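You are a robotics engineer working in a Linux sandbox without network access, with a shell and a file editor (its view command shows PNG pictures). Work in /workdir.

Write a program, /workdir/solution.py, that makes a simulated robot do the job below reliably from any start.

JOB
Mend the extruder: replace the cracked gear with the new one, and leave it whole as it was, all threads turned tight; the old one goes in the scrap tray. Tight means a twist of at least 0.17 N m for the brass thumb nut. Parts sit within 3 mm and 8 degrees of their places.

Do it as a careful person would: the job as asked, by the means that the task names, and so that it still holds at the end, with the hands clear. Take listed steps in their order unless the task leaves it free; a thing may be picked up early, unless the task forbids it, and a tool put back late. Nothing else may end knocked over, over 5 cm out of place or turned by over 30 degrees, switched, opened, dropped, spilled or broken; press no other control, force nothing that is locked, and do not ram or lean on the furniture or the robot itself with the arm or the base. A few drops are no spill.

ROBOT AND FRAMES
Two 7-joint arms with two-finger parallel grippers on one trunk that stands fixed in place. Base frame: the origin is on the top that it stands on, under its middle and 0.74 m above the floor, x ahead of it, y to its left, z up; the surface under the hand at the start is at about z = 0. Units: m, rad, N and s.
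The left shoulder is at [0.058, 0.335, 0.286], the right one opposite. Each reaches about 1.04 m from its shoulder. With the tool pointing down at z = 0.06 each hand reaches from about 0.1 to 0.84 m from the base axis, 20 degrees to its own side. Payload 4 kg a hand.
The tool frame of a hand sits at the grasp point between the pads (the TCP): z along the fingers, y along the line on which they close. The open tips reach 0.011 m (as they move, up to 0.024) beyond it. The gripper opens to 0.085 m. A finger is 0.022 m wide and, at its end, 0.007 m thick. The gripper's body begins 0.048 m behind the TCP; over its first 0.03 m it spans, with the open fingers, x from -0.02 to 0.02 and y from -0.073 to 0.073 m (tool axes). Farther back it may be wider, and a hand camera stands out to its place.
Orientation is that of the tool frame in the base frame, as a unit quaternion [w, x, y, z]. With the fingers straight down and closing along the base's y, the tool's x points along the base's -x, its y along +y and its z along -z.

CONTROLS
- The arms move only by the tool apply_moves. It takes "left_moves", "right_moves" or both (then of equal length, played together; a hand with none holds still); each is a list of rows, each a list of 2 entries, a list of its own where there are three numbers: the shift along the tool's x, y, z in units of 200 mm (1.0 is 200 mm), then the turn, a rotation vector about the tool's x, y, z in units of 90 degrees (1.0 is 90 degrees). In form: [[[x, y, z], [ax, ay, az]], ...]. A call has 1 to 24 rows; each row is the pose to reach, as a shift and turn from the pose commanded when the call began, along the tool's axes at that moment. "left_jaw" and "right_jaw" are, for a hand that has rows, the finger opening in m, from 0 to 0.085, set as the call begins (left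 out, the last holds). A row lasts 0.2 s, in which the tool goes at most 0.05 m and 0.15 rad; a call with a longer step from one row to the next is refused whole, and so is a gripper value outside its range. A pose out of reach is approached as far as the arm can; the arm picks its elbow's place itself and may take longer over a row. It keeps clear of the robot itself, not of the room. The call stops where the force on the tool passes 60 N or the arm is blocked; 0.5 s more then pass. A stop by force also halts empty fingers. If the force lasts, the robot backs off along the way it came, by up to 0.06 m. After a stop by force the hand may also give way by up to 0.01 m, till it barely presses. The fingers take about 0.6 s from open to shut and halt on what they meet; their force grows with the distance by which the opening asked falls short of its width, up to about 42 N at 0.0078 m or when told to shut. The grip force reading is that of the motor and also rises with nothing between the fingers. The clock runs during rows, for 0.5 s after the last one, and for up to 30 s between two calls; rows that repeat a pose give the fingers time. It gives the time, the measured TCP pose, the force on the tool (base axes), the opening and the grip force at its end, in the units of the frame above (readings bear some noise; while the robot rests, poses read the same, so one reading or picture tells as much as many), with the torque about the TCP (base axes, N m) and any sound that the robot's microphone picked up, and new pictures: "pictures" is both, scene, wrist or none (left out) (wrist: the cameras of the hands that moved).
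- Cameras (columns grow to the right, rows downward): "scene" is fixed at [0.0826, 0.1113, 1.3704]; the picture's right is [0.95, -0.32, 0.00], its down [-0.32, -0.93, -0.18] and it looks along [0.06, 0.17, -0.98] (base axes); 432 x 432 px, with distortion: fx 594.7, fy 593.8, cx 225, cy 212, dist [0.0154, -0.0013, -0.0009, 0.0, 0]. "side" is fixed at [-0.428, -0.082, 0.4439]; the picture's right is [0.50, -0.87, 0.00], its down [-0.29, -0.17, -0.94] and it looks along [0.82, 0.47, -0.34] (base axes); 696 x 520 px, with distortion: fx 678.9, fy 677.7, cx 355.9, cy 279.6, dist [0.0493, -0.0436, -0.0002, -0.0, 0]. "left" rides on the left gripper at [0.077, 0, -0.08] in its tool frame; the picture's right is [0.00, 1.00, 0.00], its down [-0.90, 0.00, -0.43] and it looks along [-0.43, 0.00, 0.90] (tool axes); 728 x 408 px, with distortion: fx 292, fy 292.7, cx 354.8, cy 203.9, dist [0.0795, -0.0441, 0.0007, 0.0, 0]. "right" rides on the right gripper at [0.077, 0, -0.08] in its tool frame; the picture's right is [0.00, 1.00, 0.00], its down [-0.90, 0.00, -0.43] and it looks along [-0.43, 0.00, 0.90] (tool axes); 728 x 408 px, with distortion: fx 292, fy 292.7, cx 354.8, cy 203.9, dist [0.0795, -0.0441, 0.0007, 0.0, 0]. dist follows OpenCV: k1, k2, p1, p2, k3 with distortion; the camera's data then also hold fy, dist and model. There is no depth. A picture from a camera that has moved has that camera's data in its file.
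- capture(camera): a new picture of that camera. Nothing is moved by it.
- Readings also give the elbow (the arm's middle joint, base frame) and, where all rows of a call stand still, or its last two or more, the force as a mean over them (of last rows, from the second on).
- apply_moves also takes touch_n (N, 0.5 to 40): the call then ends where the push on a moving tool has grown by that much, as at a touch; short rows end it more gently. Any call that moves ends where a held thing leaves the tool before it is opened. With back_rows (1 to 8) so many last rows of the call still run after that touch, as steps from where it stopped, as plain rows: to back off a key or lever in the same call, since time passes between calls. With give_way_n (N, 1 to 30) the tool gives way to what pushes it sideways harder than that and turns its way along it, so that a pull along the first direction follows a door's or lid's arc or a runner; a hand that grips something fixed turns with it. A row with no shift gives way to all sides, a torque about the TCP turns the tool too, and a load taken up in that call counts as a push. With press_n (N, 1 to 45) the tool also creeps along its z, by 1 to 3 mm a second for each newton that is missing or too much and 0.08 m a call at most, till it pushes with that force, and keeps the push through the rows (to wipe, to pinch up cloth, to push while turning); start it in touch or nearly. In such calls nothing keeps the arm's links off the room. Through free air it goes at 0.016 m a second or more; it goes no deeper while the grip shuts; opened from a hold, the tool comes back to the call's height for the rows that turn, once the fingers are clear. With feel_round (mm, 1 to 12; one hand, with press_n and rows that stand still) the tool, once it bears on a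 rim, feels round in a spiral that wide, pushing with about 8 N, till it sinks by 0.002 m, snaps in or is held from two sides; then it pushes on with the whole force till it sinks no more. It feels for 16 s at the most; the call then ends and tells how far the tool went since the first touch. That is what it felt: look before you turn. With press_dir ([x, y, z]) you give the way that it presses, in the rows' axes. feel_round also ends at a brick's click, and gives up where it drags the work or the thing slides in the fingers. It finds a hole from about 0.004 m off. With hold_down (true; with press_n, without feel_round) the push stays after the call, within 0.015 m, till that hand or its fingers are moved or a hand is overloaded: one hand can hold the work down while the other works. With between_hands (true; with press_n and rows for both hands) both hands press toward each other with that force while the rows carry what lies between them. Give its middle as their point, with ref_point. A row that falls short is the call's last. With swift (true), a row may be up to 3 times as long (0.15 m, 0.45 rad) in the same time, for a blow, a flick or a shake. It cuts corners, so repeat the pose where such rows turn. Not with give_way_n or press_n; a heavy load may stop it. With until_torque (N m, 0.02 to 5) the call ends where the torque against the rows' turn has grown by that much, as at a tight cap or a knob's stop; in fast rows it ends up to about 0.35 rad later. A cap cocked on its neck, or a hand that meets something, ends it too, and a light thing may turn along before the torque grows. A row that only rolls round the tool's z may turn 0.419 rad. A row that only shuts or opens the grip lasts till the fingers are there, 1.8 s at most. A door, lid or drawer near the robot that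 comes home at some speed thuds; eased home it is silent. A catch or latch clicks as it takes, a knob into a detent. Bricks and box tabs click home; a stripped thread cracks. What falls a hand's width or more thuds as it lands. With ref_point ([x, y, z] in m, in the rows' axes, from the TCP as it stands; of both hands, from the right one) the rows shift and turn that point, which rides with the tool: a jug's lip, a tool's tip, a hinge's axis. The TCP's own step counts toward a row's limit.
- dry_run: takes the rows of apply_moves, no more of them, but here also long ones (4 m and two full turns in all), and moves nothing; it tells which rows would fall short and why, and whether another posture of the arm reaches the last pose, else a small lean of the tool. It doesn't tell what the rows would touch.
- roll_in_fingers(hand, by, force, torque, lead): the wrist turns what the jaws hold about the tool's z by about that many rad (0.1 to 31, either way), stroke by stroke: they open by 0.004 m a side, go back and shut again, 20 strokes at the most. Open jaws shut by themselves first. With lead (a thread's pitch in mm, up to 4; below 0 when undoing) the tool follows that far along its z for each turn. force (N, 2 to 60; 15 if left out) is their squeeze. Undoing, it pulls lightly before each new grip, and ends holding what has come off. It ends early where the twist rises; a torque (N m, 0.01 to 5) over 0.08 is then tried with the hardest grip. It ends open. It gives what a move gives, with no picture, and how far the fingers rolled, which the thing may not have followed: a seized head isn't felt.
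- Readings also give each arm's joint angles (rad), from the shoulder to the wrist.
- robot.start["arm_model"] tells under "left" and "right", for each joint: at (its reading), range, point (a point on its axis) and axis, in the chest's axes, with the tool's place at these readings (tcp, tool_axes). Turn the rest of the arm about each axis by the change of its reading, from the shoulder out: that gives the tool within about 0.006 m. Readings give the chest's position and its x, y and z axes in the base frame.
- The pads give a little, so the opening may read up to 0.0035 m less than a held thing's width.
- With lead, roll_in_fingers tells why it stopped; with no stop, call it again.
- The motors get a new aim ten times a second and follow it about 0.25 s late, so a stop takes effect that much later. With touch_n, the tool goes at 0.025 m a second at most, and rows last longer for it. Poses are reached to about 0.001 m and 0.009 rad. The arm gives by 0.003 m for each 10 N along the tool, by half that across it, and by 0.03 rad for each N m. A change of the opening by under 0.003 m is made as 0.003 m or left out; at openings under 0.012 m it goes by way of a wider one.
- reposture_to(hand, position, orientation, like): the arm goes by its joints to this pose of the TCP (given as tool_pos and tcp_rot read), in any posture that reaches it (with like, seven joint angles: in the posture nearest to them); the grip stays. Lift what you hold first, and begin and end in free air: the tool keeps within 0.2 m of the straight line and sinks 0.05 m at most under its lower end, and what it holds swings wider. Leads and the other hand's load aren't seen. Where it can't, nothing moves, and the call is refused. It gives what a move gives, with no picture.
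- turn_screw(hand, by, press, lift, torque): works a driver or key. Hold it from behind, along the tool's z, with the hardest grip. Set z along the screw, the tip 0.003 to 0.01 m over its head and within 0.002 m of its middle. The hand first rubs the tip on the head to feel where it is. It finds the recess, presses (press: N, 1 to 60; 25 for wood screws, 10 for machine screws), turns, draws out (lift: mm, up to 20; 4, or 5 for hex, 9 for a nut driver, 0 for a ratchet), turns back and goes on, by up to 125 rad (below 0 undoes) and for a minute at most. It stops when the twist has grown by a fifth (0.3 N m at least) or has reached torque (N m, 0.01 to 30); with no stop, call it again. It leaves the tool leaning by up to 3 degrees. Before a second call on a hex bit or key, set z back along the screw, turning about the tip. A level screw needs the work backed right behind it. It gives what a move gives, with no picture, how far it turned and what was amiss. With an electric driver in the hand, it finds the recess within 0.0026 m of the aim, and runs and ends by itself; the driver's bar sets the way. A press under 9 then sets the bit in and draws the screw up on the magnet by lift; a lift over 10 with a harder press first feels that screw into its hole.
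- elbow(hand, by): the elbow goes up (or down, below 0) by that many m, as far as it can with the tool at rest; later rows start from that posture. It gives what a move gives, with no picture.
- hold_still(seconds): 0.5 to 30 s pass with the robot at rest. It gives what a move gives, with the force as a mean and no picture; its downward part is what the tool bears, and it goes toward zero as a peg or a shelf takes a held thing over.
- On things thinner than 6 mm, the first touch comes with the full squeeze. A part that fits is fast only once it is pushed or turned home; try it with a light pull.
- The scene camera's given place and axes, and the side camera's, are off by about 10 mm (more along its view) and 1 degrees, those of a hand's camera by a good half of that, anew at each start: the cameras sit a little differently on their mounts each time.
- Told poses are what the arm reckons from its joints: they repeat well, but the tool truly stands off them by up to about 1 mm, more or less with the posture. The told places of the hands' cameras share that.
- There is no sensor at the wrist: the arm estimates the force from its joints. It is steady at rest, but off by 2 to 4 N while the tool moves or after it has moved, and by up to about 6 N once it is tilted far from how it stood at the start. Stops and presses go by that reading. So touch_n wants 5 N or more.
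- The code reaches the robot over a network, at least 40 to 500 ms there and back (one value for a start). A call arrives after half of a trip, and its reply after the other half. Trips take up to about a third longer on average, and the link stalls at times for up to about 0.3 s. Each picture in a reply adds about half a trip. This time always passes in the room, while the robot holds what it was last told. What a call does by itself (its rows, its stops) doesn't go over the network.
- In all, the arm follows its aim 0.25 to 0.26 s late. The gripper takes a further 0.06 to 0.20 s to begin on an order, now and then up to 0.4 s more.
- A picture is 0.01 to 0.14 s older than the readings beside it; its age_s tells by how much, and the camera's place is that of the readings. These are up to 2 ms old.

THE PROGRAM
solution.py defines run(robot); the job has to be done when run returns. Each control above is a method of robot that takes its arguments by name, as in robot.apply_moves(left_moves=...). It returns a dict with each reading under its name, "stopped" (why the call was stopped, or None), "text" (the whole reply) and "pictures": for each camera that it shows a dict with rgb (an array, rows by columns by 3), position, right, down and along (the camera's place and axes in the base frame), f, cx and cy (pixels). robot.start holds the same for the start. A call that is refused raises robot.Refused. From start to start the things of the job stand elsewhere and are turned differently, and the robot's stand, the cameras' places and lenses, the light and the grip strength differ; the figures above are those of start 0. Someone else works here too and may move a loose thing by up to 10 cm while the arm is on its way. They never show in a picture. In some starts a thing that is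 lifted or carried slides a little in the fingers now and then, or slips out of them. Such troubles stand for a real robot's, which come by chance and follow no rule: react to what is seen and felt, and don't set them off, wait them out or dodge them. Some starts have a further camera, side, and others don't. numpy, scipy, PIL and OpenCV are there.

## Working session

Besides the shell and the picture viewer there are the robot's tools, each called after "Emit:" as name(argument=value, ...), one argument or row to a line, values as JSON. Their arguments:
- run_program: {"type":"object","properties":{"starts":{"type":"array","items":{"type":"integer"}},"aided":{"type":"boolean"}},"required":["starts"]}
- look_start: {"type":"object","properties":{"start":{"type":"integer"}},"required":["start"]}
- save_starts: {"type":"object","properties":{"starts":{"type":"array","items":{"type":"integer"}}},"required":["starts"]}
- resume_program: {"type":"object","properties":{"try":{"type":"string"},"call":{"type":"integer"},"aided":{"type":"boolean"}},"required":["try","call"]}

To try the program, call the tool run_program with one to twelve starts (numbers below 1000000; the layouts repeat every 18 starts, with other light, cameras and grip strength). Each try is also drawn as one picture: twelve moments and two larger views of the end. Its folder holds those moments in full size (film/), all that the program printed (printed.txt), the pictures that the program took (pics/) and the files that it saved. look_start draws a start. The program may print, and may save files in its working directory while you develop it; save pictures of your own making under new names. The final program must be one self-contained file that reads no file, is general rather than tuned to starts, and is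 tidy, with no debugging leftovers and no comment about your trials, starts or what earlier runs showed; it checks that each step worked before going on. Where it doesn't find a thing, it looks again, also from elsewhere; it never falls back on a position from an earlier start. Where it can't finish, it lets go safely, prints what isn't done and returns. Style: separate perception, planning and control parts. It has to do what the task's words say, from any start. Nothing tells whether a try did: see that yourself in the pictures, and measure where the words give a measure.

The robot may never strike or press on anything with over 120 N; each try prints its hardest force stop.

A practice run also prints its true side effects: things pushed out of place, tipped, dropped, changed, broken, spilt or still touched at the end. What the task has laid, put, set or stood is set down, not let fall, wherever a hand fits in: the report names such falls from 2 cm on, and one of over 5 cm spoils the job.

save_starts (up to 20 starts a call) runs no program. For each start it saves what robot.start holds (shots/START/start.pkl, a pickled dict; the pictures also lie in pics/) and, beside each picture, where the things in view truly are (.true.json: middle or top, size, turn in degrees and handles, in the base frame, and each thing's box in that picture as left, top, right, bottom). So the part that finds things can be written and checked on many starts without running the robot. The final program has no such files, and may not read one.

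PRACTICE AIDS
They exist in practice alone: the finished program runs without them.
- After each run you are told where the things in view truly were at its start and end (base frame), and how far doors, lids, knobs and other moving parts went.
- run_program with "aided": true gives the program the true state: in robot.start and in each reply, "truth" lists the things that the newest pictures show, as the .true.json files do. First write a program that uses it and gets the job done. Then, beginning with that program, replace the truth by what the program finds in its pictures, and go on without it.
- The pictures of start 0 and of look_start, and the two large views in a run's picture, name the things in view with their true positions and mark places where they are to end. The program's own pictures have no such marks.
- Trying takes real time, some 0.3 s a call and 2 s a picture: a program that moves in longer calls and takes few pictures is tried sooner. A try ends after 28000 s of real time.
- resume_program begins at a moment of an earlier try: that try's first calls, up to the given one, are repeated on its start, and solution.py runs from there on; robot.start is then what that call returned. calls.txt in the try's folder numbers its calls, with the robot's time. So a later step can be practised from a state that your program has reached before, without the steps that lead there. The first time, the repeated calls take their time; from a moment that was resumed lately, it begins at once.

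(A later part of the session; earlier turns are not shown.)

Emit:
run_program(
  starts=[336,337,338,340,341,342,343,344,345,346,347,348],
  aided=true,
)

```text
start 336: the simulator could not run this start; take another

start 337: the program ran to its end; ended at 934 s after 447 calls; force stops 0; side effects: none; picture: runs/052_start337/film.png
truly, at the start (base frame, m): gear middle [0.278, 0.334, 0.013], turned 109.0 degrees; idler bridge middle [0.067, 0.166, 0.055], turned -133.0 degrees; brass thumb nut middle [0.105, 0.207, 0.078], turned -133.0 degrees; brass thumb nut middle [0.029, 0.125, 0.078], turned -133.0 degrees; cracked gear middle [0.062, 0.16, 0.052], turned -133.0 degrees; tray top [0.241, 0.474, 0.004], turned -36.0 degrees; leaflet middle [0.353, 0.138, 0.133], turned -132.0 degrees; scrap tray middle [0.241, 0.474, 0.015], turned -36.0 degrees
truly, at the end (base frame, m): gear middle [0.062, 0.161, 0.052], turned -10.0 degrees; idler bridge middle [0.067, 0.166, 0.055], turned -133.0 degrees; brass thumb nut middle [0.105, 0.207, 0.078], turned -116.0 degrees; brass thumb nut middle [0.029, 0.125, 0.078], turned -155.0 degrees; cracked gear middle [0.238, 0.475, 0.017], turned 143.0 degrees; tray top [0.241, 0.474, 0.004], turned -36.0 degrees; leaflet middle [0.353, 0.138, 0.133], turned -132.0 degrees
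(447) real 1591 s, cpu 33 s, calls 447, pictures 63 [0.071, 0.085, 0.085]

start 338: the program ran to its end; ended at 866 s after 496 calls; force stops 0; side effects: none; picture: runs/052_start338/film.png
truly, at the start (base frame, m): gear middle [0.193, 0.335, 0.013], turned 122.0 degrees; idler bridge middle [0.111, 0.221, 0.055], turned -138.0 degrees; brass thumb nut middle [0.153, 0.258, 0.078], turned -138.0 degrees; brass thumb nut middle [0.07, 0.183, 0.078], turned -138.0 degrees; cracked gear middle [0.106, 0.215, 0.052], turned -138.0 degrees; tray top [0.462, 0.517, 0.004], turned -111.0 degrees; scrap tray middle [0.462, 0.517, 0.015], turned -111.0 degrees; leaflet middle [0.443, 0.073, 0.133], turned -130.0 degrees
truly, at the end (base frame, m): gear middle [0.105, 0.216, 0.052], turned 40.0 degrees; idler bridge middle [0.111, 0.22, 0.055], turned -138.0 degrees; brass thumb nut middle [0.153, 0.258, 0.078], turned 134.0 degrees; brass thumb nut middle [0.07, 0.183, 0.078], turned -180.0 degrees; cracked gear middle [0.462, 0.517, 0.017], turned -140.0 degrees; tray top [0.462, 0.517, 0.004], turned -111.0 degrees; leaflet middle [0.443, 0.073, 0.133], turned -130.0 degrees
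(496) real 1537 s, cpu 34 s, calls 496, pictures 74 [0.071, 0.085, 0.085]

start 340: the program ran to its end; ended at 750 s after 400 calls; force stops 0; side effects: none; picture: runs/052_start340/film.png
truly, at the start (base frame, m): gear middle [0.286, 0.322, 0.013], turned -24.0 degrees; idler bridge middle [0.082, 0.17, 0.055], turned -134.0 degrees; brass thumb nut middle [0.121, 0.21, 0.078], turned -134.0 degrees; brass thumb nut middle [0.043, 0.13, 0.078], turned -134.0 degrees; cracked gear middle [0.076, 0.164, 0.052], turned -134.0 degrees; tray top [0.298, 0.477, 0.004], turned -50.0 degrees; leaflet middle [0.436, 0.014, 0.133], turned -140.0 degrees; scrap tray middle [0.298, 0.477, 0.015], turned -50.0 degrees
truly, at the end (base frame, m): gear middle [0.076, 0.165, 0.052], turned -37.0 degrees; idler bridge middle [0.081, 0.17, 0.055], turned -134.0 degrees; brass thumb nut middle [0.121, 0.21, 0.078], turned -169.0 degrees; brass thumb nut middle [0.043, 0.13, 0.078], turned -105.0 degrees; cracked gear middle [0.295, 0.476, 0.017], turned 141.0 degrees; tray top [0.298, 0.477, 0.004], turned -50.0 degrees; leaflet middle [0.436, 0.014, 0.133], turned -140.0 degrees
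(400) real 1393 s, cpu 26 s, calls 400, pictures 60 [0.071, 0.085, 0.085]

start 341: the program ran to its end; ended at 1046 s after 502 calls; force stops 0; side effects: none; picture: runs/052_start341/film.png
truly, at the start (base frame, m): gear middle [0.218, 0.37, 0.013], turned -134.0 degrees; idler bridge middle [0.13, 0.196, 0.055], turned -141.0 degrees; brass thumb nut middle [0.173, 0.232, 0.078], turned -141.0 degrees; brass thumb nut middle [0.087, 0.16, 0.078], turned -141.0 degrees; cracked gear middle [0.124, 0.191, 0.052], turned -141.0 degrees; tray top [0.543, 0.424, 0.004], turned -159.0 degrees; leaflet middle [0.297, 0.098, 0.133], turned -145.0 degrees; scrap tray middle [0.543, 0.424, 0.015], turned -159.0 degrees
truly, at the end (base frame, m): gear middle [0.124, 0.191, 0.052], turned 121.0 degrees; idler bridge middle [0.129, 0.197, 0.055], turned -140.0 degrees; brass thumb nut middle [0.173, 0.232, 0.078], turned -145.0 degrees; brass thumb nut middle [0.087, 0.16, 0.078], turned -87.0 degrees; cracked gear middle [0.542, 0.424, 0.017], turned -130.0 degrees; tray top [0.543, 0.424, 0.004], turned -159.0 degrees; leaflet middle [0.297, 0.098, 0.133], turned -145.0 degrees
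(249) TROUBLE Dropped the new gear slipped out of the fingers
(263) VERDICT recovered new gear from 249  0.47/t0/z0
(502) real 1785 s, cpu 61 s, calls 502, pictures 85 [0.071, 0.085, 0.085]

start 342: the program ran to its end; ended at 1168 s after 527 calls; force stops 0; side effects: none; picture: runs/052_start342/film.png
truly, at the start (base frame, m): gear middle [0.214, 0.373, 0.013], turned 35.0 degrees; idler bridge middle [0.115, 0.212, 0.055], turned -137.0 degrees; brass thumb nut middle [0.156, 0.25, 0.078], turned -137.0 degrees; brass thumb nut middle [0.074, 0.173, 0.078], turned -137.0 degrees; cracked gear middle [0.109, 0.206, 0.052], turned -137.0 degrees; tray top [0.499, 0.463, 0.004], turned -125.0 degrees; leaflet middle [0.416, 0.049, 0.133], turned -127.0 degrees; scrap tray middle [0.499, 0.463, 0.015], turned -125.0 degrees
truly, at the end (base frame, m): gear middle [0.109, 0.206, 0.052], turned 57.0 degrees; idler bridge middle [0.115, 0.212, 0.055], turned -136.0 degrees; brass thumb nut middle [0.156, 0.25, 0.078], turned 115.0 degrees; brass thumb nut middle [0.074, 0.173, 0.078], turned -93.0 degrees; cracked gear middle [0.497, 0.464, 0.017], turned -142.0 degrees; tray top [0.499, 0.463, 0.004], turned -125.0 degrees; leaflet middle [0.416, 0.049, 0.133], turned -127.0 degrees
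(354) TROUBLE Dropped the thumb nut slipped out of the fingers
(395) VERDICT recovered thumb nut from 354  0.85/t180/z0 0.87/t0/z-0
(527) real 1896 s, cpu 56 s, calls 527, pictures 87 [0.071, 0.085, 0.085]

start 343: the program ran to its end; ended at 793 s after 380 calls; force stops 0; side effects: none; picture: runs/052_start343/film.png
truly, at the start (base frame, m): gear middle [0.224, 0.301, 0.013], turned 129.0 degrees; idler bridge middle [0.043, 0.148, 0.055], turned -129.0 degrees; brass thumb nut middle [0.078, 0.192, 0.078], turned -129.0 degrees; brass thumb nut middle [0.007, 0.105, 0.078], turned -129.0 degrees; cracked gear middle [0.038, 0.142, 0.052], turned -129.0 degrees; tray top [0.239, 0.458, 0.004], turned 11.0 degrees; leaflet middle [0.399, 0.039, 0.133], turned -124.0 degrees; scrap tray middle [0.239, 0.458, 0.015], turned 11.0 degrees; circuit board middle [0.662, 0.278, 0.007], turned -139.0 degrees
truly, at the end (base frame, m): gear middle [0.038, 0.142, 0.052], turned 133.0 degrees; idler bridge middle [0.042, 0.149, 0.055], turned -129.0 degrees; brass thumb nut middle [0.078, 0.192, 0.078], turned -172.0 degrees; brass thumb nut middle [0.007, 0.105, 0.078], turned -72.0 degrees; cracked gear middle [0.237, 0.459, 0.017], turned 154.0 degrees; tray top [0.239, 0.458, 0.004], turned 11.0 degrees; leaflet middle [0.399, 0.039, 0.133], turned -124.0 degrees
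(380) real 1403 s, cpu 26 s, calls 380, pictures 56 [0.071, 0.085, 0.085]

start 344: the program ran to its end; ended at 787 s after 440 calls; force stops 0; side effects: none; picture: runs/052_start344/film.png
truly, at the start (base frame, m): gear middle [0.217, -0.046, 0.013], turned 86.0 degrees; idler bridge middle [0.108, 0.161, 0.055], turned 93.0 degrees; brass thumb nut middle [0.111, 0.105, 0.078], turned 93.0 degrees; brass thumb nut middle [0.106, 0.217, 0.078], turned 93.0 degrees; cracked gear middle [0.108, 0.169, 0.052], turned 93.0 degrees; tray top [0.107, -0.182, 0.004], turned -160.0 degrees
truly, at the end (base frame, m): gear middle [0.108, 0.169, 0.052], turned 79.0 degrees; idler bridge middle [0.108, 0.162, 0.055], turned 93.0 degrees; brass thumb nut middle [0.111, 0.105, 0.078], turned 144.0 degrees; brass thumb nut middle [0.106, 0.217, 0.078], turned -4.0 degrees; cracked gear middle [0.109, -0.18, 0.017], turned 109.0 degrees; tray top [0.107, -0.182, 0.004], turned -160.0 degrees; orange t-shirt middle [0.008, 0.687, 0.002], its own corners (two of the hem, then the upper outer ends) [[0.232, 0.864, 0.002], [0.247, 0.531, 0.002], [-0.095, 0.43, 0.003], [-0.118, 0.934, 0.003]], the middle of its top edge [-0.194, 0.678, 0.002], 100% lying open
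(440) real 1397 s, cpu 26 s, calls 440, pictures 62 [0.071, 0.085, 0.085]

start 345: the program ran to its end; ended at 882 s after 394 calls; force stops 0; side effects: none; picture: runs/052_start345/film.png
truly, at the start (base frame, m): gear middle [0.231, 0.235, 0.013], turned -16.0 degrees; idler bridge middle [0.07, 0.167, 0.055], turned -134.0 degrees; brass thumb nut middle [0.108, 0.207, 0.078], turned -134.0 degrees; brass thumb nut middle [0.031, 0.126, 0.078], turned -134.0 degrees; cracked gear middle [0.064, 0.161, 0.052], turned -134.0 degrees; tray top [0.171, 0.445, 0.004], turned -127.0 degrees; leaflet middle [0.351, -0.022, 0.133], turned -150.0 degrees; scrap tray middle [0.171, 0.445, 0.015], turned -127.0 degrees
truly, at the end (base frame, m): gear middle [0.064, 0.161, 0.052], turned -23.0 degrees; idler bridge middle [0.07, 0.166, 0.055], turned -134.0 degrees; brass thumb nut middle [0.108, 0.207, 0.078], turned 90.0 degrees; brass thumb nut middle [0.031, 0.126, 0.078], turned -85.0 degrees; cracked gear middle [0.17, 0.445, 0.017], turned 169.0 degrees; tray top [0.171, 0.445, 0.004], turned -127.0 degrees; leaflet middle [0.351, -0.022, 0.133], turned -150.0 degrees
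(394) real 1544 s, cpu 25 s, calls 394, pictures 58 [0.071, 0.085, 0.085]

start 346: the program ran to its end; ended at 347 s after 170 calls; force stops 0; side effects: none; picture: runs/052_start346/film.png
truly, at the start (base frame, m): gear middle [0.322, 0.285, 0.013], turned -19.0 degrees; idler bridge middle [0.105, 0.2, 0.055], turned -137.0 degrees; brass thumb nut middle [0.146, 0.238, 0.078], turned -137.0 degrees; brass thumb nut middle [0.065, 0.161, 0.078], turned -137.0 degrees; cracked gear middle [0.099, 0.194, 0.052], turned -137.0 degrees; tray top [0.205, 0.404, 0.004], turned 66.0 degrees; leaflet middle [0.475, 0.076, 0.133], turned -128.0 degrees; scrap tray middle [0.205, 0.404, 0.015], turned 66.0 degrees
truly, at the end (base frame, m): gear middle [0.322, 0.285, 0.013], turned -19.0 degrees; idler bridge middle [0.126, 0.061, 0.017], turned -135.0 degrees; brass thumb nut middle [0.244, 0.101, 0.007], turned -121.0 degrees; brass thumb nut middle [0.265, 0.179, 0.007], turned -41.0 degrees; cracked gear middle [0.099, 0.194, 0.052], turned -138.0 degrees; tray top [0.205, 0.404, 0.004], turned 66.0 degrees; leaflet middle [0.475, 0.076, 0.133], turned -128.0 degrees
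(168) TROUBLE Trouble the cracked gear does not come off
Stopped while taking the cracked gear off: the cracked gear does not come off.
Not done: taking the cracked gear off, putting the cracked gear in the tray, fitting the new gear, fitting the bridge, tightening the second nut, tightening the first nut, going over the nuts again.
(170) real 660 s, cpu 22 s, calls 170, pictures 20

start 347: the program ran to its end; ended at 925 s after 465 calls; force stops 0; side effects: none; picture: runs/052_start347/film.png
truly, at the start (base frame, m): gear middle [0.259, 0.295, 0.013], turned 175.0 degrees; idler bridge middle [0.149, 0.212, 0.055], turned -140.0 degrees; brass thumb nut middle [0.192, 0.248, 0.078], turned -140.0 degrees; brass thumb nut middle [0.107, 0.175, 0.078], turned -140.0 degrees; cracked gear middle [0.143, 0.207, 0.052], turned -140.0 degrees; tray top [0.361, 0.421, 0.004], turned -105.0 degrees; leaflet middle [0.317, 0.098, 0.133], turned -135.0 degrees; scrap tray middle [0.361, 0.421, 0.015], turned -105.0 degrees
truly, at the end (base frame, m): gear middle [0.143, 0.207, 0.052], turned -69.0 degrees; idler bridge middle [0.15, 0.212, 0.055], turned -140.0 degrees; brass thumb nut middle [0.192, 0.248, 0.078], turned 107.0 degrees; brass thumb nut middle [0.107, 0.175, 0.078], turned -72.0 degrees; cracked gear middle [0.36, 0.423, 0.017], turned -107.0 degrees; tray top [0.361, 0.421, 0.004], turned -105.0 degrees; leaflet middle [0.317, 0.098, 0.133], turned -135.0 degrees
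(107) TROUBLE Dropped the thumb nut slipped out of the fingers
(122) VERDICT recovered thumb nut from 107  0.93/t0/z0
(465) real 1591 s, cpu 43 s, calls 465, pictures 71 [0.071, 0.085, 0.085]

start 348: the program ran to its end; ended at 772 s after 414 calls; force stops 0; side effects: none; picture: runs/052_start348/film.png
truly, at the start (base frame, m): gear middle [0.139, 0.269, 0.013], turned 90.0 degrees; idler bridge middle [0.067, 0.156, 0.055], turned -133.0 degrees; brass thumb nut middle [0.105, 0.197, 0.078], turned -133.0 degrees; brass thumb nut middle [0.028, 0.116, 0.078], turned -133.0 degrees; cracked gear middle [0.061, 0.151, 0.052], turned -133.0 degrees; tray top [0.296, 0.346, 0.004], turned -54.0 degrees; leaflet middle [0.371, 0.043, 0.133], turned -123.0 degrees; scrap tray middle [0.296, 0.346, 0.015], turned -54.0 degrees
truly, at the end (base frame, m): gear middle [0.061, 0.151, 0.052], turned 74.0 degrees; idler bridge middle [0.067, 0.156, 0.055], turned -133.0 degrees; brass thumb nut middle [0.105, 0.197, 0.078], turned 45.0 degrees; brass thumb nut middle [0.028, 0.116, 0.078], turned -80.0 degrees; cracked gear middle [0.294, 0.347, 0.017], turned -137.0 degrees; tray top [0.296, 0.346, 0.004], turned -54.0 degrees; leaflet middle [0.371, 0.043, 0.133], turned -123.0 degrees
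(414) real 1373 s, cpu 28 s, calls 414, pictures 62 [0.071, 0.085, 0.085]
```

```bash
cd /workdir/dev; python lg.py 052_start346 128 172 | cut -c1-240
```

```text
#128 t294.5 r descend<close_on<grasp n6 p[0.1052 0.1994 0.0809] y43.3 l0.0 o0.0468 g0 F[-0.2, 0.1, -1.8] q7 -0.98 e-0.07
#129 t296.0 r set_jaw<close_on<grasp n1 j0.0 p[0.1052 0.1992 0.081 ] y43.3 l0.0 o0.0356 g42 F[0.1, -0.2, -1.7] q7 -0.98 e-0.07
 take_measured idler bridge 0.34 moved [-0.6 -0.8 0. ] in hand [-0.8 0.1 43. ] ERR [-0.3 -0.5 0. ] yaw -179.7 
#131 t299.5 r ease_up<lift_off<take_off n12 {'touch_n': 13} p[0.1048 0.1983 0.1401] y43.3 l0.0 o0.0356 g41 F[0.4, 1.5, -2.2] q7 -0.95 e-0.06
#133 t302.2 r go<travel<set_down n6 p[0.1253 0.0593 0.0827] y44.8 l0.2 o0.0356 g42 F[1.9, 0.7, -1.5] q7 -0.92 e-0.06
#134 t305.0 r descend<set_down<lay_aside n10 p[0.1254 0.0608 0.0429] y45.3 l-0.3 o0.0356 g41 F[-0.7, -0.7, 2.8] q7 -0.96 e-0.06 STOP row 10: touch
#135 t306.1 r set_jaw<release<set_down n1 j0.0466 p[0.1255 0.0607 0.0429] y45.3 l-0.3 o0.0463 g0 F[-0.3, 0.5, -1.1] q7 -0.96 e-0.06
#136 t309.0 r set_down<lay_aside<park n11 p[0.125 0.0605 0.0932] y45.4 l-0.3 o0.0463 g0 F[-0.2, -0.2, -3.8] q7 -0.91 e-0.06
#137 t309.9 r go<set_down<lay_aside n1 p[0.1253 0.0605 0.1131] y45.3 l-0.3 o0.0463 g0 F[0.3, 0.0, -1.2] q7 -0.89 e-0.06
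 search idler bridge reach 0.02 score 0.48 [0.1256 0.061 0. ]
 locate idler bridge 0.73 [0.1254 0.0611 0. ] ERR [-0.6 0.1 0. ] yaw 0.3 
=== step 4 begins after call 138
#140 t312.7 r go<travel<hover n6 j0.025 p[0.1177 0.2068 0.1501] y9.4 l20.2 o0.0244 g0 F[0.3, 0.0, -1.3] q7 -1.17 e-0.06
 search cracked gear reach 0.003 score 0.41 [0.1109 0.2052 0.039 ]
#142 t314.2 r go<grasp<lift_off n2 p[0.1176 0.2062 0.1064] y9.5 l19.7 o0.0244 g0 F[-0.8, 0.7, -0.1] q7 -1.15 e-0.06
#143 t316.1 r descend<close_on<grasp n6 p[0.1176 0.2061 0.0837] y9.6 l20.3 o0.0248 g1 F[-1.1, 0.4, 3.8] q7 -1.13 e-0.06
#144 t317.5 r set_jaw<close_on<grasp n1 j0.0 p[0.1194 0.2052 0.0833] y9.7 l20.0 o0.0000 g34 F[3.1, -3.7, 4.7] q7 -1.13 e-0.06
#145 t319.4 r set_jaw<close_on<grasp n1 j0.025 p[0.1186 0.2068 0.0832] y9.7 l20.0 o0.0252 g0 F[1.2, 2.2, 3.8] q7 -1.13 e-0.06
#146 t320.5 r go<close_on<grasp n2 p[0.1166 0.2046 0.1485] y9.8 l20.1 o0.0248 g0 F[-1.8, 1.3, -2.3] q7 -1.16 e-0.06
#148 t321.7 r go<travel<hover n1 j0.025 p[0.1176 0.206 0.1503] y9.2 l20.2 o0.0248 g0 F[-0.2, 0.7, -1.9] q7 -1.16 e-0.06
 search cracked gear reach 0.003 score 0.33 [0.1101 0.2029 0.039 ]
#150 t323.1 r go<grasp<lift_off n2 p[0.1184 0.2064 0.1066] y9.8 l19.7 o0.0248 g0 F[0.9, -1.3, 0.5] q7 -1.14 e-0.06
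#151 t325.0 r descend<close_on<grasp n6 p[0.1168 0.2066 0.0836] y9.9 l20.3 o0.0252 g1 F[0.1, -1.6, 5.0] q7 -1.12 e-0.06
#152 t326.3 r set_jaw<close_on<grasp n1 j0.0 p[0.118 0.2067 0.0828] y9.5 l20.0 o0.0000 g31 F[0.0, 0.4, 2.0] q7 -1.13 e-0.06
#153 t327.8 r set_jaw<close_on<grasp n1 j0.025 p[0.1185 0.2068 0.0826] y9.4 l19.9 o0.0256 g0 F[1.5, 2.6, 3.2] q7 -1.13 e-0.06
#154 t328.9 r go<close_on<grasp n2 p[0.1162 0.2057 0.1492] y9.8 l20.4 o0.0248 g0 F[0.0, -0.5, -2.8] q7 -1.15 e-0.06
#156 t330.1 r go<travel<hover n1 j0.025 p[0.1178 0.2061 0.1502] y9.4 l19.9 o0.0248 g0 F[1.1, 0.2, -1.2] q7 -1.16 e-0.06
 search cracked gear reach 0.003 score 0.41 [0.1118 0.2027 0.039 ]
#158 t331.5 r go<grasp<lift_off n2 p[0.118 0.206 0.1069] y9.9 l20.0 o0.0248 g0 F[0.1, 0.8, -0.3] q7 -1.13 e-0.06
#159 t333.8 r descend<close_on<grasp n6 p[0.1175 0.2068 0.0838] y9.4 l20.0 o0.0252 g1 F[1.2, 0.2, 1.2] q7 -1.13 e-0.06 STOP row 6: touch
#160 t334.9 r go<close_on<grasp n2 p[0.1174 0.2054 0.1508] y9.3 l19.9 o0.0248 g0 F[0.0, 0.5, -2.2] q7 -1.16 e-0.05
#162 t336.1 r go<travel<hover n1 j0.025 p[0.1174 0.2063 0.1505] y9.9 l20.0 o0.0248 g0 F[0.3, 1.2, -0.8] q7 -1.15 e-0.06
 search cracked gear reach 0.003 score 0.39 [0.1111 0.2034 0.039 ]
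#164 t337.5 r go<grasp<lift_off n2 p[0.1176 0.2055 0.1064] y10.0 l20.0 o0.0248 g0 F[-0.9, -0.4, -0.8] q7 -1.13 e-0.06
#165 t339.4 r descend<close_on<grasp n6 p[0.118 0.2067 0.0834] y9.3 l20.1 o0.0252 g0 F[0.0, 0.5, 3.7] q7 -1.12 e-0.06
#166 t340.9 r set_jaw<close_on<grasp n1 j0.0 p[0.1186 0.207 0.0823] y9.3 l20.1 o0.0000 g32 F[1.8, 0.3, 1.9] q7 -1.12 e-0.06
#167 t342.3 r set_jaw<close_on<grasp n1 j0.025 p[0.1185 0.2066 0.083 ] y9.3 l20.1 o0.0252 g0 F[1.7, 1.5, 2.2] q7 -1.12 e-0.06
#168 t343.4 r go<close_on<grasp n2 p[0.1168 0.2052 0.1495] y9.3 l20.0 o0.0248 g0 F[-0.4, 1.3, -1.2] q7 -1.15 e-0.05
 TROUBLE Trouble the cracked gear does not come off
Stopped while taking the cracked gear off: the cracked gear does not come off.
#170 t346.4 r go<retire<stand_down n10 p[0.3773 0.011 0.3474] y9.5 l0.1 o0.0248 g0 F[0.3, 0.0, -1.1] q7 -0.71 e-0.02
Not done: taking the cracked gear off, putting the cracked gear in the tray, fitting the new gear, fitting the bridge, tightening the second nut, tightening the first nut, going over the nuts again.
real 660 s, cpu 22 s, calls 170, pictures 20
```

```bash
cd /workdir/dev; python lg.py 052_start346 0 36 | grep -v " go<\|elbow" | cut -c1-240; cat ../src/p2_parts.py
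```

```text
=== step 0 begins after call 0
 search extruder reach 0.7 score 0.66 [0.1209 0.2176 0. ] ERR [15.9 17.6 -0. ] yaw 2.2 
 search extruder reach 0.1 score 0.17 [0.1105 0.1906 0. ]
 locate extruder 0.68 [ 0.1115 0.1944 -0.0075] ERR [ 6.3 -5. -7.5] yaw -179.4 
 search extruder reach 0.06 score 0.70 [0.1219 0.2173 0. ] ERR [16.9 17.3 -0. ] yaw 2.2 
 search extruder reach 0.06 score 0.67 [0.1208 0.2173 0. ] ERR [15.8 17.3 0. ] yaw -1.3 
 search extruder reach 0.06 score 0.18 [0.1219 0.2173 0. ] ERR [16.9 17.3 0. ] yaw -1.3 
 search leaflet reach 0.7 score 1.00 [0.482 0.0726 0. ] ERR [ 7. -3.4 -0.5] yaw -1.7 
 search leaflet reach 0.7 score 1.00 [0.482 0.0726 0. ] ERR [ 7. -3.4 -0.5] yaw -1.7 
 search leaflet reach 0.7 score 0.06 [-0.179 0.0483 0. ] ERR [-654. -27.7 -0.5] yaw 44.7 
 search leaflet reach 0.7 score 0.43 [0.4727 0.0899 0. ]
 search extruder reach 0.035 score 0.15 [0.1122 0.1913 0. ]
 locate extruder 0.58 [ 0.1107 0.1958 -0.0013] ERR [ 5.8 -3.4 -1.3] yaw -179.4 
 search extruder reach 0.035 score 0.04 [0.1152 0.1949 0. ]
 locate extruder NONE
 search extruder reach 0.035 score 0.10 [0.109 0.2032 0. ]
 locate extruder NONE
 search extruder reach 0.035 score 0.45 [0.1048 0.1928 0. ]
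 locate extruder 0.69 [0.1047 0.1935 0.0001] ERR [-0.4 -6.7 0.1] yaw 0.5 
 search extruder reach 0.035 score 0.27 [0.1049 0.1973 0. ]
 locate extruder 0.57 [ 0.1049 0.1989 -0.0004] ERR [-0.3 -0.7 -0.4] yaw 0.6 
 search extruder reach 0.035 score 0.07 [0.111 0.1974 0. ]
 locate extruder NONE
 calibrate True 7 [ -0.2 -4.5 -10.1 -5.8 7.6 9.5] [0.1051 0.1994 0. ] 43.30062526260845 ERR [ 0.1 -0.6 -0. ] yaw -179.7  [0.64 0.68 0.5 0.63 0.66 0.55 0.62]
 search extruder reach 0.06 score 0.69 [0.1114 0.1953 0. ] ERR [ 6.4 -4.7 -0. ] yaw 2.2 
 search extruder reach 0.06 score 0.70 [0.1114 0.1942 0. ] ERR [ 6.4 -5.8 -0. ] yaw 2.2 
 search extruder reach 0.06 score 0.17 [0.1093 0.1942 0. ] ERR [ 4.3 -5.8 -0. ] yaw 2.2 
 search leaflet reach 0.7 score 1.00 [0.4762 0.0772 0. ] ERR [ 1.2 1.2 -0.5] yaw -1.7 
 search leaflet reach 0.7 score 1.00 [0.4773 0.076 0. ] ERR [ 2.3 0. -0.5] yaw -1.7 
 search leaflet reach 0.7 score 0.06 [-0.1836 0.0576 0. ] ERR [-658.6 -18.4 -0.5] yaw 44.7 
 search leaflet reach 0.7 score 0.45 [0.4727 0.0853 0. ]
 search leaflet reach 0.03 score 0.50 [0.4762 0.0911 0. ]
 locate leaflet NONE
 search leaflet reach 0.03 score 0.06 [0.4716 0.0864 0. ]
 locate leaflet NONE
 search leaflet reach 0.03 score 0.03 [0.4793 0.0818 0. ]
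 locate leaflet NONE
 search leaflet reach 0.03 score 0.02 [0.4531 0.0957 0. ]
 locate leaflet NONE
 search leaflet reach 0.03 score 0.07 [0.4692 0.0864 0. ]
 locate leaflet NONE
 search leaflet reach 0.03 score 0.01 [0.4762 0.0772 0. ]
 locate leaflet NONE
 search leaflet reach 0.03 score 0.01 [0.4762 0.0772 0. ]
 locate leaflet NONE
 search new gear reach 0.7 score 0.75 [0.3269 0.2883 0. ] ERR [4.9 3.3 0. ] yaw -1.0 
 search new gear reach 0.7 score 0.69 [0.3269 0.2883 0. ] ERR [4.9 3.3 0. ] yaw -1.0 
 search new gear reach 0.7 score 0.33 [0.3269 0.2883 0. ] ERR [4.9 3.3 0. ] yaw -1.0 
 search new gear reach 0.7 score 0.73 [0.3225 0.2839 0. ]
 search new gear reach 0.7 score 0.41 [0.3234 0.283 0. ]
 search new gear reach 0.7 score 0.37 [0.3242 0.283 0. ]
 search new gear reach 0.7 score 0.22 [0.3242 0.283 0. ]
 search new gear reach 0.7 score 0.09 [0.074 0.2235 0. ]
 search new gear reach 0.7 score 0.12 [0.0521 0.2375 0. ]
 search new gear reach 0.7 score 0.15 [0.1668 0.2253 0. ]
 search scrap tray reach 0.7 score 0.36 [-0.2342 0.2232 0. ] ERR [-439.2 -180.8 0. ] yaw -21.7 
 search scrap tray reach 0.7 score 0.62 [0.2118 0.4055 0. ] ERR [6.8 1.5 0. ] yaw -1.3 
 search scrap tray reach 0.7 score 0.65 [0.2119 0.406 0. ] ERR [6.9 2. 0. ] yaw -1.3 
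 search scrap tray reach 0.7 score 0.69 [0.207 0.4026 0. ] ERR [ 2. -1.4 0. ] yaw -3.2 
 search scrap tray reach 0.7 score 0.82 [0.2088 0.402 0. ] ERR [ 3.8 -2. 0. ] yaw -1.3 
 search scrap tray reach 0.7 score 0.81 [0.2077 0.404 0. ] ERR [ 2.7 -0. 0. ] yaw -1.3 
 search scrap tray reach 0.7 score 0.45 [0.1965 0.3869 0. ] ERR [ -8.5 -17.1 0. ] yaw -14.3 
 search scrap tray reach 0.7 score 0.43 [-0.003 -0.1002 0. ] ERR [-208. -504.2 0. ] yaw 15.3 
 search scrap tray reach 0.7 score 0.38 [-0.0231 -0.0862 0. ] ERR [-228.1 -490.2 0. ] yaw -66.0 
 search scrap tray reach 0.7 score 0.57 [0.1985 0.3819 0. ] ERR [ -6.5 -22.1 0. ] yaw 83.7 
=== step 1 begins after call 30
 stroke lean 0 from -50 to 146
# =============================================================================
# The parts. Each has its origin in the middle of its underside.
# =============================================================================

@dataclass(frozen=True, eq=False)
class Part:
    name: str
    size: tuple                  # length, width, height
    period: float                # the turn after which it looks the same; 0 if round
    tones: tuple                 # (tone, points that have it) when it stands upright
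    surround: np.ndarray         # points that show the table when it stands there
    rims: np.ndarray             # edges that stand out in a picture
    solids: tuple                # what it is made of
    doubt: float = 0.45          # the score of its tones under which it isn't there
    looks: tuple = ()            # (tone, zones that have it) however it lies; see Patch
    sure: float = 0.3            # the score of its looks over which it is there
    width: float = 0.0           # where the fingers take it
    tip_height: float = 0.0      # of the fingertips over its underside
    flanks: tuple = ()           # the points by which it can be taken when it has tipped over, and its width there
    rests: tuple = (0, np.pi / 2, np.pi)  # the tilts at which it lies still on the table
    topple: float = 62 * DEGREE  # the tilt up to which it falls back upright

    @property
    def long(self):
        return self.size[0] > self.size[1]

    @property
    def radius(self):
        length, width, _ = self.size
        return float(np.hypot(length, width) / 2) if self.long else length / 2

    @property
    def middle(self):
        return self.size[2] / 2 * UP

    @property
    def handles(self):
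        """The points by which it can be taken when it is about upright, and its width there."""
        along = (0, -0.025, 0.025, -0.05, 0.05) if self.long else (0,)
        return [(x, 0, self.tip_height + 0.012) for x in along], self.width

    def next_rest(self, tilt):
        """The tilt to which it is turned next on its way to upright, and how far short of that it may be let go."""
        return (self.rests[1], 16 * DEGREE) if tilt > 160 * DEGREE else (0, self.topple)

    def lowest(self, frame):
        return min(frame.outward(solid.corners)[:, 2].min() for solid in self.solids)


PITCH = 0.0008
STUD_X = (-0.056, 0.056)
STUD_TOP = 0.082
SHAFT_X = 0.008
SHAFT_TOP = 0.071
SCREW_X = 0.0255
PLATE_TOP = 0.038
BRIDGE_TOP = 0.072
NUT_TIGHT = 0.0715
NUT_LOOSE = 0.076
GEAR_SEAT = 0.039
FLUTES = 16
FLUTE = FULL_TURN / FLUTES
TRAY_FLOOR = 0.004

NUT_BORE = ((0, 0, 0.00265),)
NUT = Part(
    "thumb nut", (0.0238, 0.0238, 0.014), 0.0,
    tones=(("brass", np.vstack([ring(0.0055, 0.014, 8), ring(0.0095, 0.014, 12)])),
           ("pit", spots([(0, 0)], 0.0013, 0.014))),
    surround=ring(0.021, 0.007, 16),
    rims=np.vstack([ring(0.0117, 0.014, 36), ring(0.00265, 0.014, 20)]),
    solids=(Solid(0.0236, 0.0236, 0.004, 0.014, holes=NUT_BORE), Solid(0.014, 0.014, 0, 0.004, holes=NUT_BORE)),
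    looks=(("brass", "face rim rest"), ("not grey", "rim"), ("not brass", "about"), ("pit", "bore")), sure=0.4,
    width=0.024, tip_height=0.0035, flanks=([(0, 0, 0.009)], 0.024))

GEAR_HOLES = ring(0.0155, 0.010, 6)[:, :2]
GEAR_WEB = np.vstack([ring(0.0155, 0.010, 6, phase=30 * DEGREE), ring(0.0215, 0.010, 18)])
GEAR_BORE = ((0, 0, 0.003),)
GEAR = Part(
    "gear", (0.056, 0.056, 0.026), 60 * DEGREE,
    tones=(("pit", spots(GEAR_HOLES, 0.002, 0.010)), ("not pit", GEAR_WEB)),
    surround=ring(0.038, 0.005, 20),
    rims=np.vstack([ring(0.0037, 0.010, 14, hole) for hole in GEAR_HOLES]
                   + [ring(0.007, 0.026, 24), ring(0.003, 0.026, 14)]),
    solids=(Solid(0.055, 0.055, 0, 0.010, holes=GEAR_BORE + tuple((x, y, 0.0037) for x, y in GEAR_HOLES)),
            Solid(0.014, 0.014, 0.010, 0.026, holes=GEAR_BORE)),
    looks=(("pit", "bore"), ("pit", "holes"), ("not pit", "face"), ("toothed", "rim")),
    width=0.014, tip_height=0.0145, flanks=([(0, 0, 0.005)], 0.056), rests=(0, 143 * DEGREE, np.pi))
NEW_GEAR = replace(GEAR, name="new gear", tones=GEAR.tones + (("grey", GEAR_WEB),),
                   looks=GEAR.looks + (("grey", "face rim"),))
OLD_GEAR = replace(GEAR, name="cracked gear", tones=GEAR.tones + (("tan", GEAR_WEB),),
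                   looks=GEAR.looks + (("tan", "face rim"),))

BRIDGE_FACE = np.vstack([stretch((-0.042, y), (0.042, y), 0.034, 10) for y in (-0.014, -0.007, 0.007, 0.014)])
BRIDGE_RIMS = np.vstack([stretch((-0.042, y), (0.042, y), 0.034, 20) for y in (-0.018, 0.018)]
                        + [ring(0.0033, 0.034, 16, (SHAFT_X, 0))])
BRIDGE_ENDS = [(x, 0) for x in STUD_X]
BRIDGE = Part(
    "idler bridge", (0.126, 0.036, 0.034), FULL_TURN,
    tones=(("orange", np.vstack([BRIDGE_FACE, spots(BRIDGE_ENDS, 0.006, 0.034)])),
           ("pit", spots(BRIDGE_ENDS, 0.0015, 0.034))),
    surround=outline(0.082, 0.037, 0.017, 8, 3),
    rims=np.vstack([BRIDGE_RIMS] + [ring(0.0029, 0.034, 20, end) for end in BRIDGE_ENDS]),
    solids=(Solid(0.126, 0.036, 0.027, 0.034, holes=tuple((*end, 0.003) for end in BRIDGE_ENDS)),
            *[Solid(0.014, 0.036, 0, 0.027, end, ((*end, 0.003),)) for end in BRIDGE_ENDS]),
    looks=(("deep orange", "face rim rest"), ("not deep orange", "about")), sure=0.5,
    width=0.036, tip_height=0.0195, flanks=([(x, y, 0.008) for x in STUD_X for y in (0, -0.013, 0.013)], 0.014),
    topple=30 * DEGREE)

EXTRUDER_BODY = Solid(0.132, 0.085, 0, PLATE_TOP)
EXTRUDER = Part(
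    "extruder", (0.17, 0.12, 0.086), FULL_TURN,
    tones=(("orange", lifted(BRIDGE_FACE, 0, PLATE_TOP)),
           ("brass", lifted(NUT.tones[0][1], STUD_X[0], BRIDGE_TOP)),
           ("brass", lifted(NUT.tones[0][1], STUD_X[1], BRIDGE_TOP)),
           ("dark", np.vstack([stretch((-0.01, y), (0.06, y), PLATE_TOP, 8) for y in (-0.035, 0.035)]))),
    surround=outline(0.11, 0.078, 0.01, 10, 6),
    rims=np.vstack([lifted(BRIDGE_RIMS, 0, PLATE_TOP)] + [lifted(NUT.rims, x, 0.071) for x in STUD_X]),
    solids=(Solid(0.17, 0.09, 0, 0.004), EXTRUDER_BODY, Solid(0.024, 0.024, 0, 0.05, (-0.03, 0)),
            Solid(0.006, 0.006, 0, SHAFT_TOP, (SHAFT_X, 0)),
            *[Solid(0.005, 0.005, 0, STUD_TOP, end) for end in BRIDGE_ENDS],
            *[Solid(0.012, 0.03, 0, 0.063, (0.017, y)) for y in (-0.045, 0.045)]),
    doubt=0.15)

TRAY = Part(
    "scrap tray", (0.12, 0.11, 0.03), np.pi,
    tones=(("slate", outline(0.053, 0.048, 0.03, 8, 8)), ("slate", outline(0.041, 0.036, 0.02, 4, 4))),
    surround=outline(0.072, 0.067, 0.02, 8, 8),
    rims=outline(0.057, 0.052, 0.03, 20, 20),
    solids=(Solid(0.12, 0.11, 0, TRAY_FLOOR), *[Solid(0.12, 0.004, 0, 0.03, (0, y)) for y in (-0.053, 0.053)],
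            *[Solid(0.004, 0.11, 0, 0.03, (x, 0)) for x in (-0.058, 0.058)]),
    doubt=0.7)


def on_leaflet(start, end, count):
    """A line on the leaflet's leaning face, given by places along and up it."""
    face = Frame(np.array([0, -0.0945, 0]), turn([63 * DEGREE, 0, 0]))
    line = stretch(start, end, 0, count)
    return np.c_[face.outward(line[:, :3]), line[:, 3:] @ face.axes.T]


LEAFLET = Part(
    "leaflet", (0.42, 0.193, 0.265), FULL_TURN,
    tones=(("orange", on_leaflet((0.1, 0.068), (0.17, 0.068), 8)),
           ("orange", on_leaflet((-0.025, 0.095), (0.035, 0.095), 6)),
           ("grey", on_leaflet((-0.21, 0.012), (0.21, 0.012), 30)),
           ("grey", on_leaflet((-0.21, 0.122), (0.21, 0.122), 30))),
    surround=stretch((-0.21, -0.108), (0.21, -0.108), 0, 20),
    rims=np.vstack([on_leaflet((-0.21, up), (0.21, up), 30) for up in (0, 0.297)]
                   + [on_leaflet((x, 0), (x, 0.297), 20) for x in (-0.21, 0.21)]
                   + [on_leaflet((0.08, up), (0.19, up), 10) for up in (0.035, 0.101)]
                   + [on_leaflet((x, 0.04), (x, 0.096), 8) for x in (0.075, 0.197)]),
    solids=(Solid(0.42, 0.193, 0, 0.003), Solid(0.44, 0.03, 0, 0.275, (0, -0.0965), slant=0.51)),
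    doubt=0.2)


def fingertip(opening):
    """How far the fingertips reach beyond the grasp point."""
    return np.sqrt(0.057 ** 2 - (opening / 2 - 0.0053) ** 2) - 0.0322
```

```bash
cd /workdir; grep -n "^def \|^class \|^    def " src/p3_perception.py; sed -n '/^def search/,/^def glimpse/p' src/p3_perception.py | head -260
```

```text
9:def disc(span):
13:class Camera:
16:    def __init__(self):
21:    def learn_colours(self, view):
35:class View:
38:    def __init__(self, picture, camera, hand=None, opening=0.0):
54:    def eye(self):
57:    def hide_fingers(self, opening):
67:    def paint(self, mask, corners, value):
72:    def project(self, points, eye=None):
83:    def pixel_size(self, point):
87:    def read(image, pixels, mode=cv2.INTER_LINEAR):
90:    def sample(self, grid):
95:    def tone(self, name, colours, cell=None):
134:class Sighting:
139:def best_of(sightings):
143:def search(view, part, centre, reach, on_table=True, avoid=()):
181:def face_bridge(views, part, frame):
187:    def plainness(way):
193:def find_edges(view, rims, frame, eye, span):
220:def settle(misses, values, scatter, outlier):
230:def edge_misses(view, part, frame, eye, edges):
235:def share_on_edges(view, part, frame, edges, within):
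241:def fit(view, part, frame, play=ON_A_LEVEL, spans=(3, 2, 2), pivot=None):
246:    def pose(values):
256:def locate(view, part, centre, reach, on_table=True, avoid=()):
271:def locate_tray(view, centre, reach, avoid):
279:def sits_at(view, part, seat):
287:def locate_in_hand(view, part, in_hand):
292:    def attempt(sag, tilt):
302:def glimpse(view, part, centre, reach, on_table, avoid):
309:class Patch:
315:    def __init__(self, view, part, centre, reach):
329:    def cells(self, points):
333:    def sketch(self, frame):
352:    def evidence(self, frame):
360:def all_postures(part):
370:def pose_rater(views, part, odds, centre, extent, step):
378:    def rate(axes):
394:def find_posture(views, part, centres, odds):
416:class Calibration:
419:    def __init__(self, camera, part):
424:    def add(self, view, sighting):
435:    def adjust(self, outliers):
451:    def finish(self):
465:def flute_ripple(view, base):
475:def stillness(before, after, base):
def search(view, part, centre, reach, on_table=True, avoid=()):
    """The upright pose within `reach` of `centre`, at its height, at which the part's tones fit best.

    `avoid` lists (place, radius) where it is not to be looked for."""
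    cell = max(0.7 * view.pixel_size(centre), part.radius / 50, reach / 400)
    tones = part.tones + ((("wood", part.surround),) if on_table else ())
    margin = int(max(np.hypot(points[:, 0], points[:, 1]).max() for _, points in tones) / cell) + 2
    half = int(reach / cell) + 1 + margin
    steps = np.arange(-half, half + 1) * cell
    grid = lattice(steps, steps, 0)[:, :, 0] + centre
    yaws = np.arange(0, part.period or 1e-9, min(1.5 * cell / part.radius, 5 * DEGREE))

    promise = (np.linalg.norm(grid - centre, axis=-1) <= reach).astype(np.float32)
    for place, radius in avoid:
        promise *= np.linalg.norm((grid - place)[..., :2], axis=-1) > radius
    samples = {z: view.sample(grid + z * UP) for z in {points[0, 2] for _, points in tones}}
    layers = []
    for name, points in tones:
        colours, seen = samples[points[0, 2]]
        layer = np.where(seen, view.tone(name, colours, cell), UNSEEN).astype(np.float32)
        cells = np.round([points[:, :3] @ turn_z(yaw).T / cell for yaw in yaws]).astype(int)
        kernel = np.zeros((2 * margin + 1,) * 2, np.float32)
        np.add.at(kernel, (cells[..., 0] + margin, cells[..., 1] + margin), 1 / cells[..., 0].size)
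        promise *= cv2.filter2D(layer * seen, -1, kernel) + 0.01
        layers.append((layer.ravel(), cells[..., 0] * len(steps) + cells[..., 1]))

    count = min(2500, int((promise > 0).sum()))
    if not count:
        return Sighting(Frame.upright(centre), 0.0)
    places = np.argpartition(-promise.ravel(), count)[:count]
    scores = np.prod([[layer[places[:, None] + offsets].mean(1) for offsets in by_yaw] for layer, by_yaw in layers], 0)
    best_yaw, best_place = np.unravel_index(scores.argmax(), scores.shape)
    points = grid.reshape(-1, 3)[places]
    peak = ((scores[best_yaw] >= 0.95 * scores.max())
            & (np.linalg.norm(points - points[best_place], axis=1) < part.radius / 3))
    return Sighting(Frame.upright(points[peak].mean(0), yaws[best_yaw]), float(scores.max()))


def face_bridge(views, part, frame):
    """Of the bridge's two ways round, the one with the shaft's hole and the screw where they are seen."""
    if part not in (BRIDGE, EXTRUDER):
        return frame
    marks = spots([(SHAFT_X, 0), (SCREW_X, 0)], 0.0015, BRIDGE_TOP if part is EXTRUDER else part.size[2])[None, :, :3]

    def plainness(way):
        return sum(view.tone("orange", view.sample(way.outward(marks))[0]).sum() for view in views)

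    return min([frame, frame.nudged([0, 0, 0, 0, 0, np.pi])], key=plainness)


def find_edges(view, rims, frame, eye, span):
    """For each point of the rims the strongest edge within `span` pixels across it."""
    points = frame.outward(rims[:, :3])
    pixels = view.project(points, eye)
    along = view.project(points + 1e-4 * rims[:, 3:] @ frame.axes.T, eye) - pixels
    across = np.c_[along[:, 1], -along[:, 0]] / (np.linalg.norm(along, axis=1, keepdims=True) + 1e-12)
    offsets = np.arange(-span - 1, span + 1.01, 0.5)
    track = pixels[:, None] + offsets[None, :, None] * across[:, None]
    profile = view.read(view.rgb, track)
    clear = view.read(view.clear, track, cv2.INTER_NEAREST)
    slope = np.linalg.norm(profile[:, 2:] - profile[:, :-2], axis=2) * clear[:, 2:] * clear[:, :-2]
    offsets = offsets[1:-1]
    peak = np.argmax((slope * np.exp(-0.5 * (offsets / span) ** 2))[:, 1:-1], 1) + 1
    before, top, after = (slope[np.arange(len(peak)), peak + k] for k in (-1, 0, 1))
    offset = offsets[peak] + 0.25 * (before - after) / np.minimum(before - 2 * top + after, -1e-6)
    seen = clear[:, clear.shape[1] // 2 - 2:clear.shape[1] // 2 + 3].all(1)
    found = seen & (top >= before) & (top >= after) & (top > 6)
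    return pixels + offset[:, None] * across, across, found, seen


# How far a thing may be expected to shift along and turn about its own axes.
ON_A_LEVEL = np.array([0.01, 0.01, 0, 0, 0, 0.2])
IN_THE_AIR = np.array([0.01, 0.01, 0.01, 0.03, 0.03, 0.2])
IN_THE_FINGERS = np.array([0.0007, 0.0005, 0.003, 0, 0.03, 0.01])
MOUNT_PLAY = np.array([0.005, 0.005, 0.007, 0.01, 0.01, 0.01])


def settle(misses, values, scatter, outlier):
    """Robust least squares on pixel misses, with a unit prior on each value."""
    for _ in range(5):
        miss = misses(values)
        slopes = np.array([(misses(values + step) - miss) / 1e-4 for step in 1e-4 * np.eye(len(values))])
        weighted = slopes / (1 + (miss / outlier) ** 2) / scatter ** 2
        values = values - np.linalg.solve(weighted @ slopes.T + np.eye(len(values)), weighted @ miss + values)
    return values


def edge_misses(view, part, frame, eye, edges):
    pixels, across, found, _ = edges
    return ((view.project(frame.outward(part.rims[:, :3]), eye) - pixels) * across).sum(1)[found]


def share_on_edges(view, part, frame, edges, within):
    """The share of the rims in sight that lies within so many pixels of an edge."""
    close = np.abs(edge_misses(view, part, frame, view.eye, edges)) < within
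    return close.sum() / max(edges[3].sum(), 0.4 * len(part.rims))


def fit(view, part, frame, play=ON_A_LEVEL, spans=(3, 2, 2), pivot=None):
    """Refines a part's pose so that its rims lie on edges; `play` is along the axes of `pivot`."""
    free, eye, pivot = np.flatnonzero(play), view.eye, pivot or frame
    local = pivot.relate(frame)

    def pose(values):
        return pivot.nudged(np.bincount(free, values, 6) * play).carry(local)

    values = np.zeros(len(free))
    for span in spans:
        edges = find_edges(view, part.rims, pose(values), eye, span)
        values = settle(lambda v: edge_misses(view, part, pose(v), eye, edges), values, 1.5, span / 4)
    return Sighting(pose(values), share_on_edges(view, part, pose(values), edges, 0.8))


def locate(view, part, centre, reach, on_table=True, avoid=()):
    """A part's pose from a hand camera's picture, or None."""
    if part is TRAY:
        return locate_tray(view, centre, reach, avoid)
    rough = search(view, part, centre, reach, on_table, avoid)
    if rough.score < part.doubt:
        return None
    frame = face_bridge([view], part, rough.frame)
    if view.camera.calibrated:
        fine = fit(view, part, frame, spans=(4, 3, 2, 2))
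    else:
        fine = fit(view, part, frame, IN_THE_AIR, (10, 6, 3, 2) if part.radius > 0.05 else (4, 3, 2, 2))
    return fine if fine.score > 0.4 else None


def locate_tray(view, centre, reach, avoid):
    """The tray has faint edges, but its rim shows as a thin bright line."""
    rough = search(view, TRAY, centre, reach, avoid=avoid)
    rimmed = replace(TRAY, tones=TRAY.tones + (("ridge", TRAY.rims),))
    fine = search(view, rimmed, rough.frame.origin, 0.04, on_table=False)
    return fine if rough.score * fine.score > 0.1 else None


def sits_at(view, part, seat):
    """Whether a part is seen on its seat."""
    rough = search(view, part, seat.origin, 0.003, on_table=False)
    fine = fit(view, part, seat if part.long else Frame(seat.origin, rough.frame.axes), spans=(4, 3, 2, 2))
    seen = rough.score > (0.35 if part.long else part.doubt) and fine.score > 0.35
    return seen and level_distance(fine.frame.origin, seat.origin) < 0.002


def locate_in_hand(view, part, in_hand):
    """How a held part lies in the hand now, given how it lay: it may have slid down and turned between the pads."""
    pads = Frame.upright(view.hand.outward([0, 0, fingertip(part.width) - 0.005]), view.hand.yaw)
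    local = pads.relate(view.hand.carry(in_hand))

    def attempt(sag, tilt):
        return fit(view, part, pads.nudged([0, 0, -sag, 0, tilt, 0]).carry(local), IN_THE_FINGERS, (3, 2, 2), pads)

    best = attempt(0, 0)
    tries = itertools.product(np.arange(6) * 0.002, np.arange(-2, 3) * 7 * DEGREE)
    other = best_of(attempt(*start) for start in tries)
    best = other if other.score > best.score + 0.12 else best
    return Sighting(view.hand.relate(best.frame), best.score)


def glimpse(view, part, centre, reach, on_table, avoid):
```

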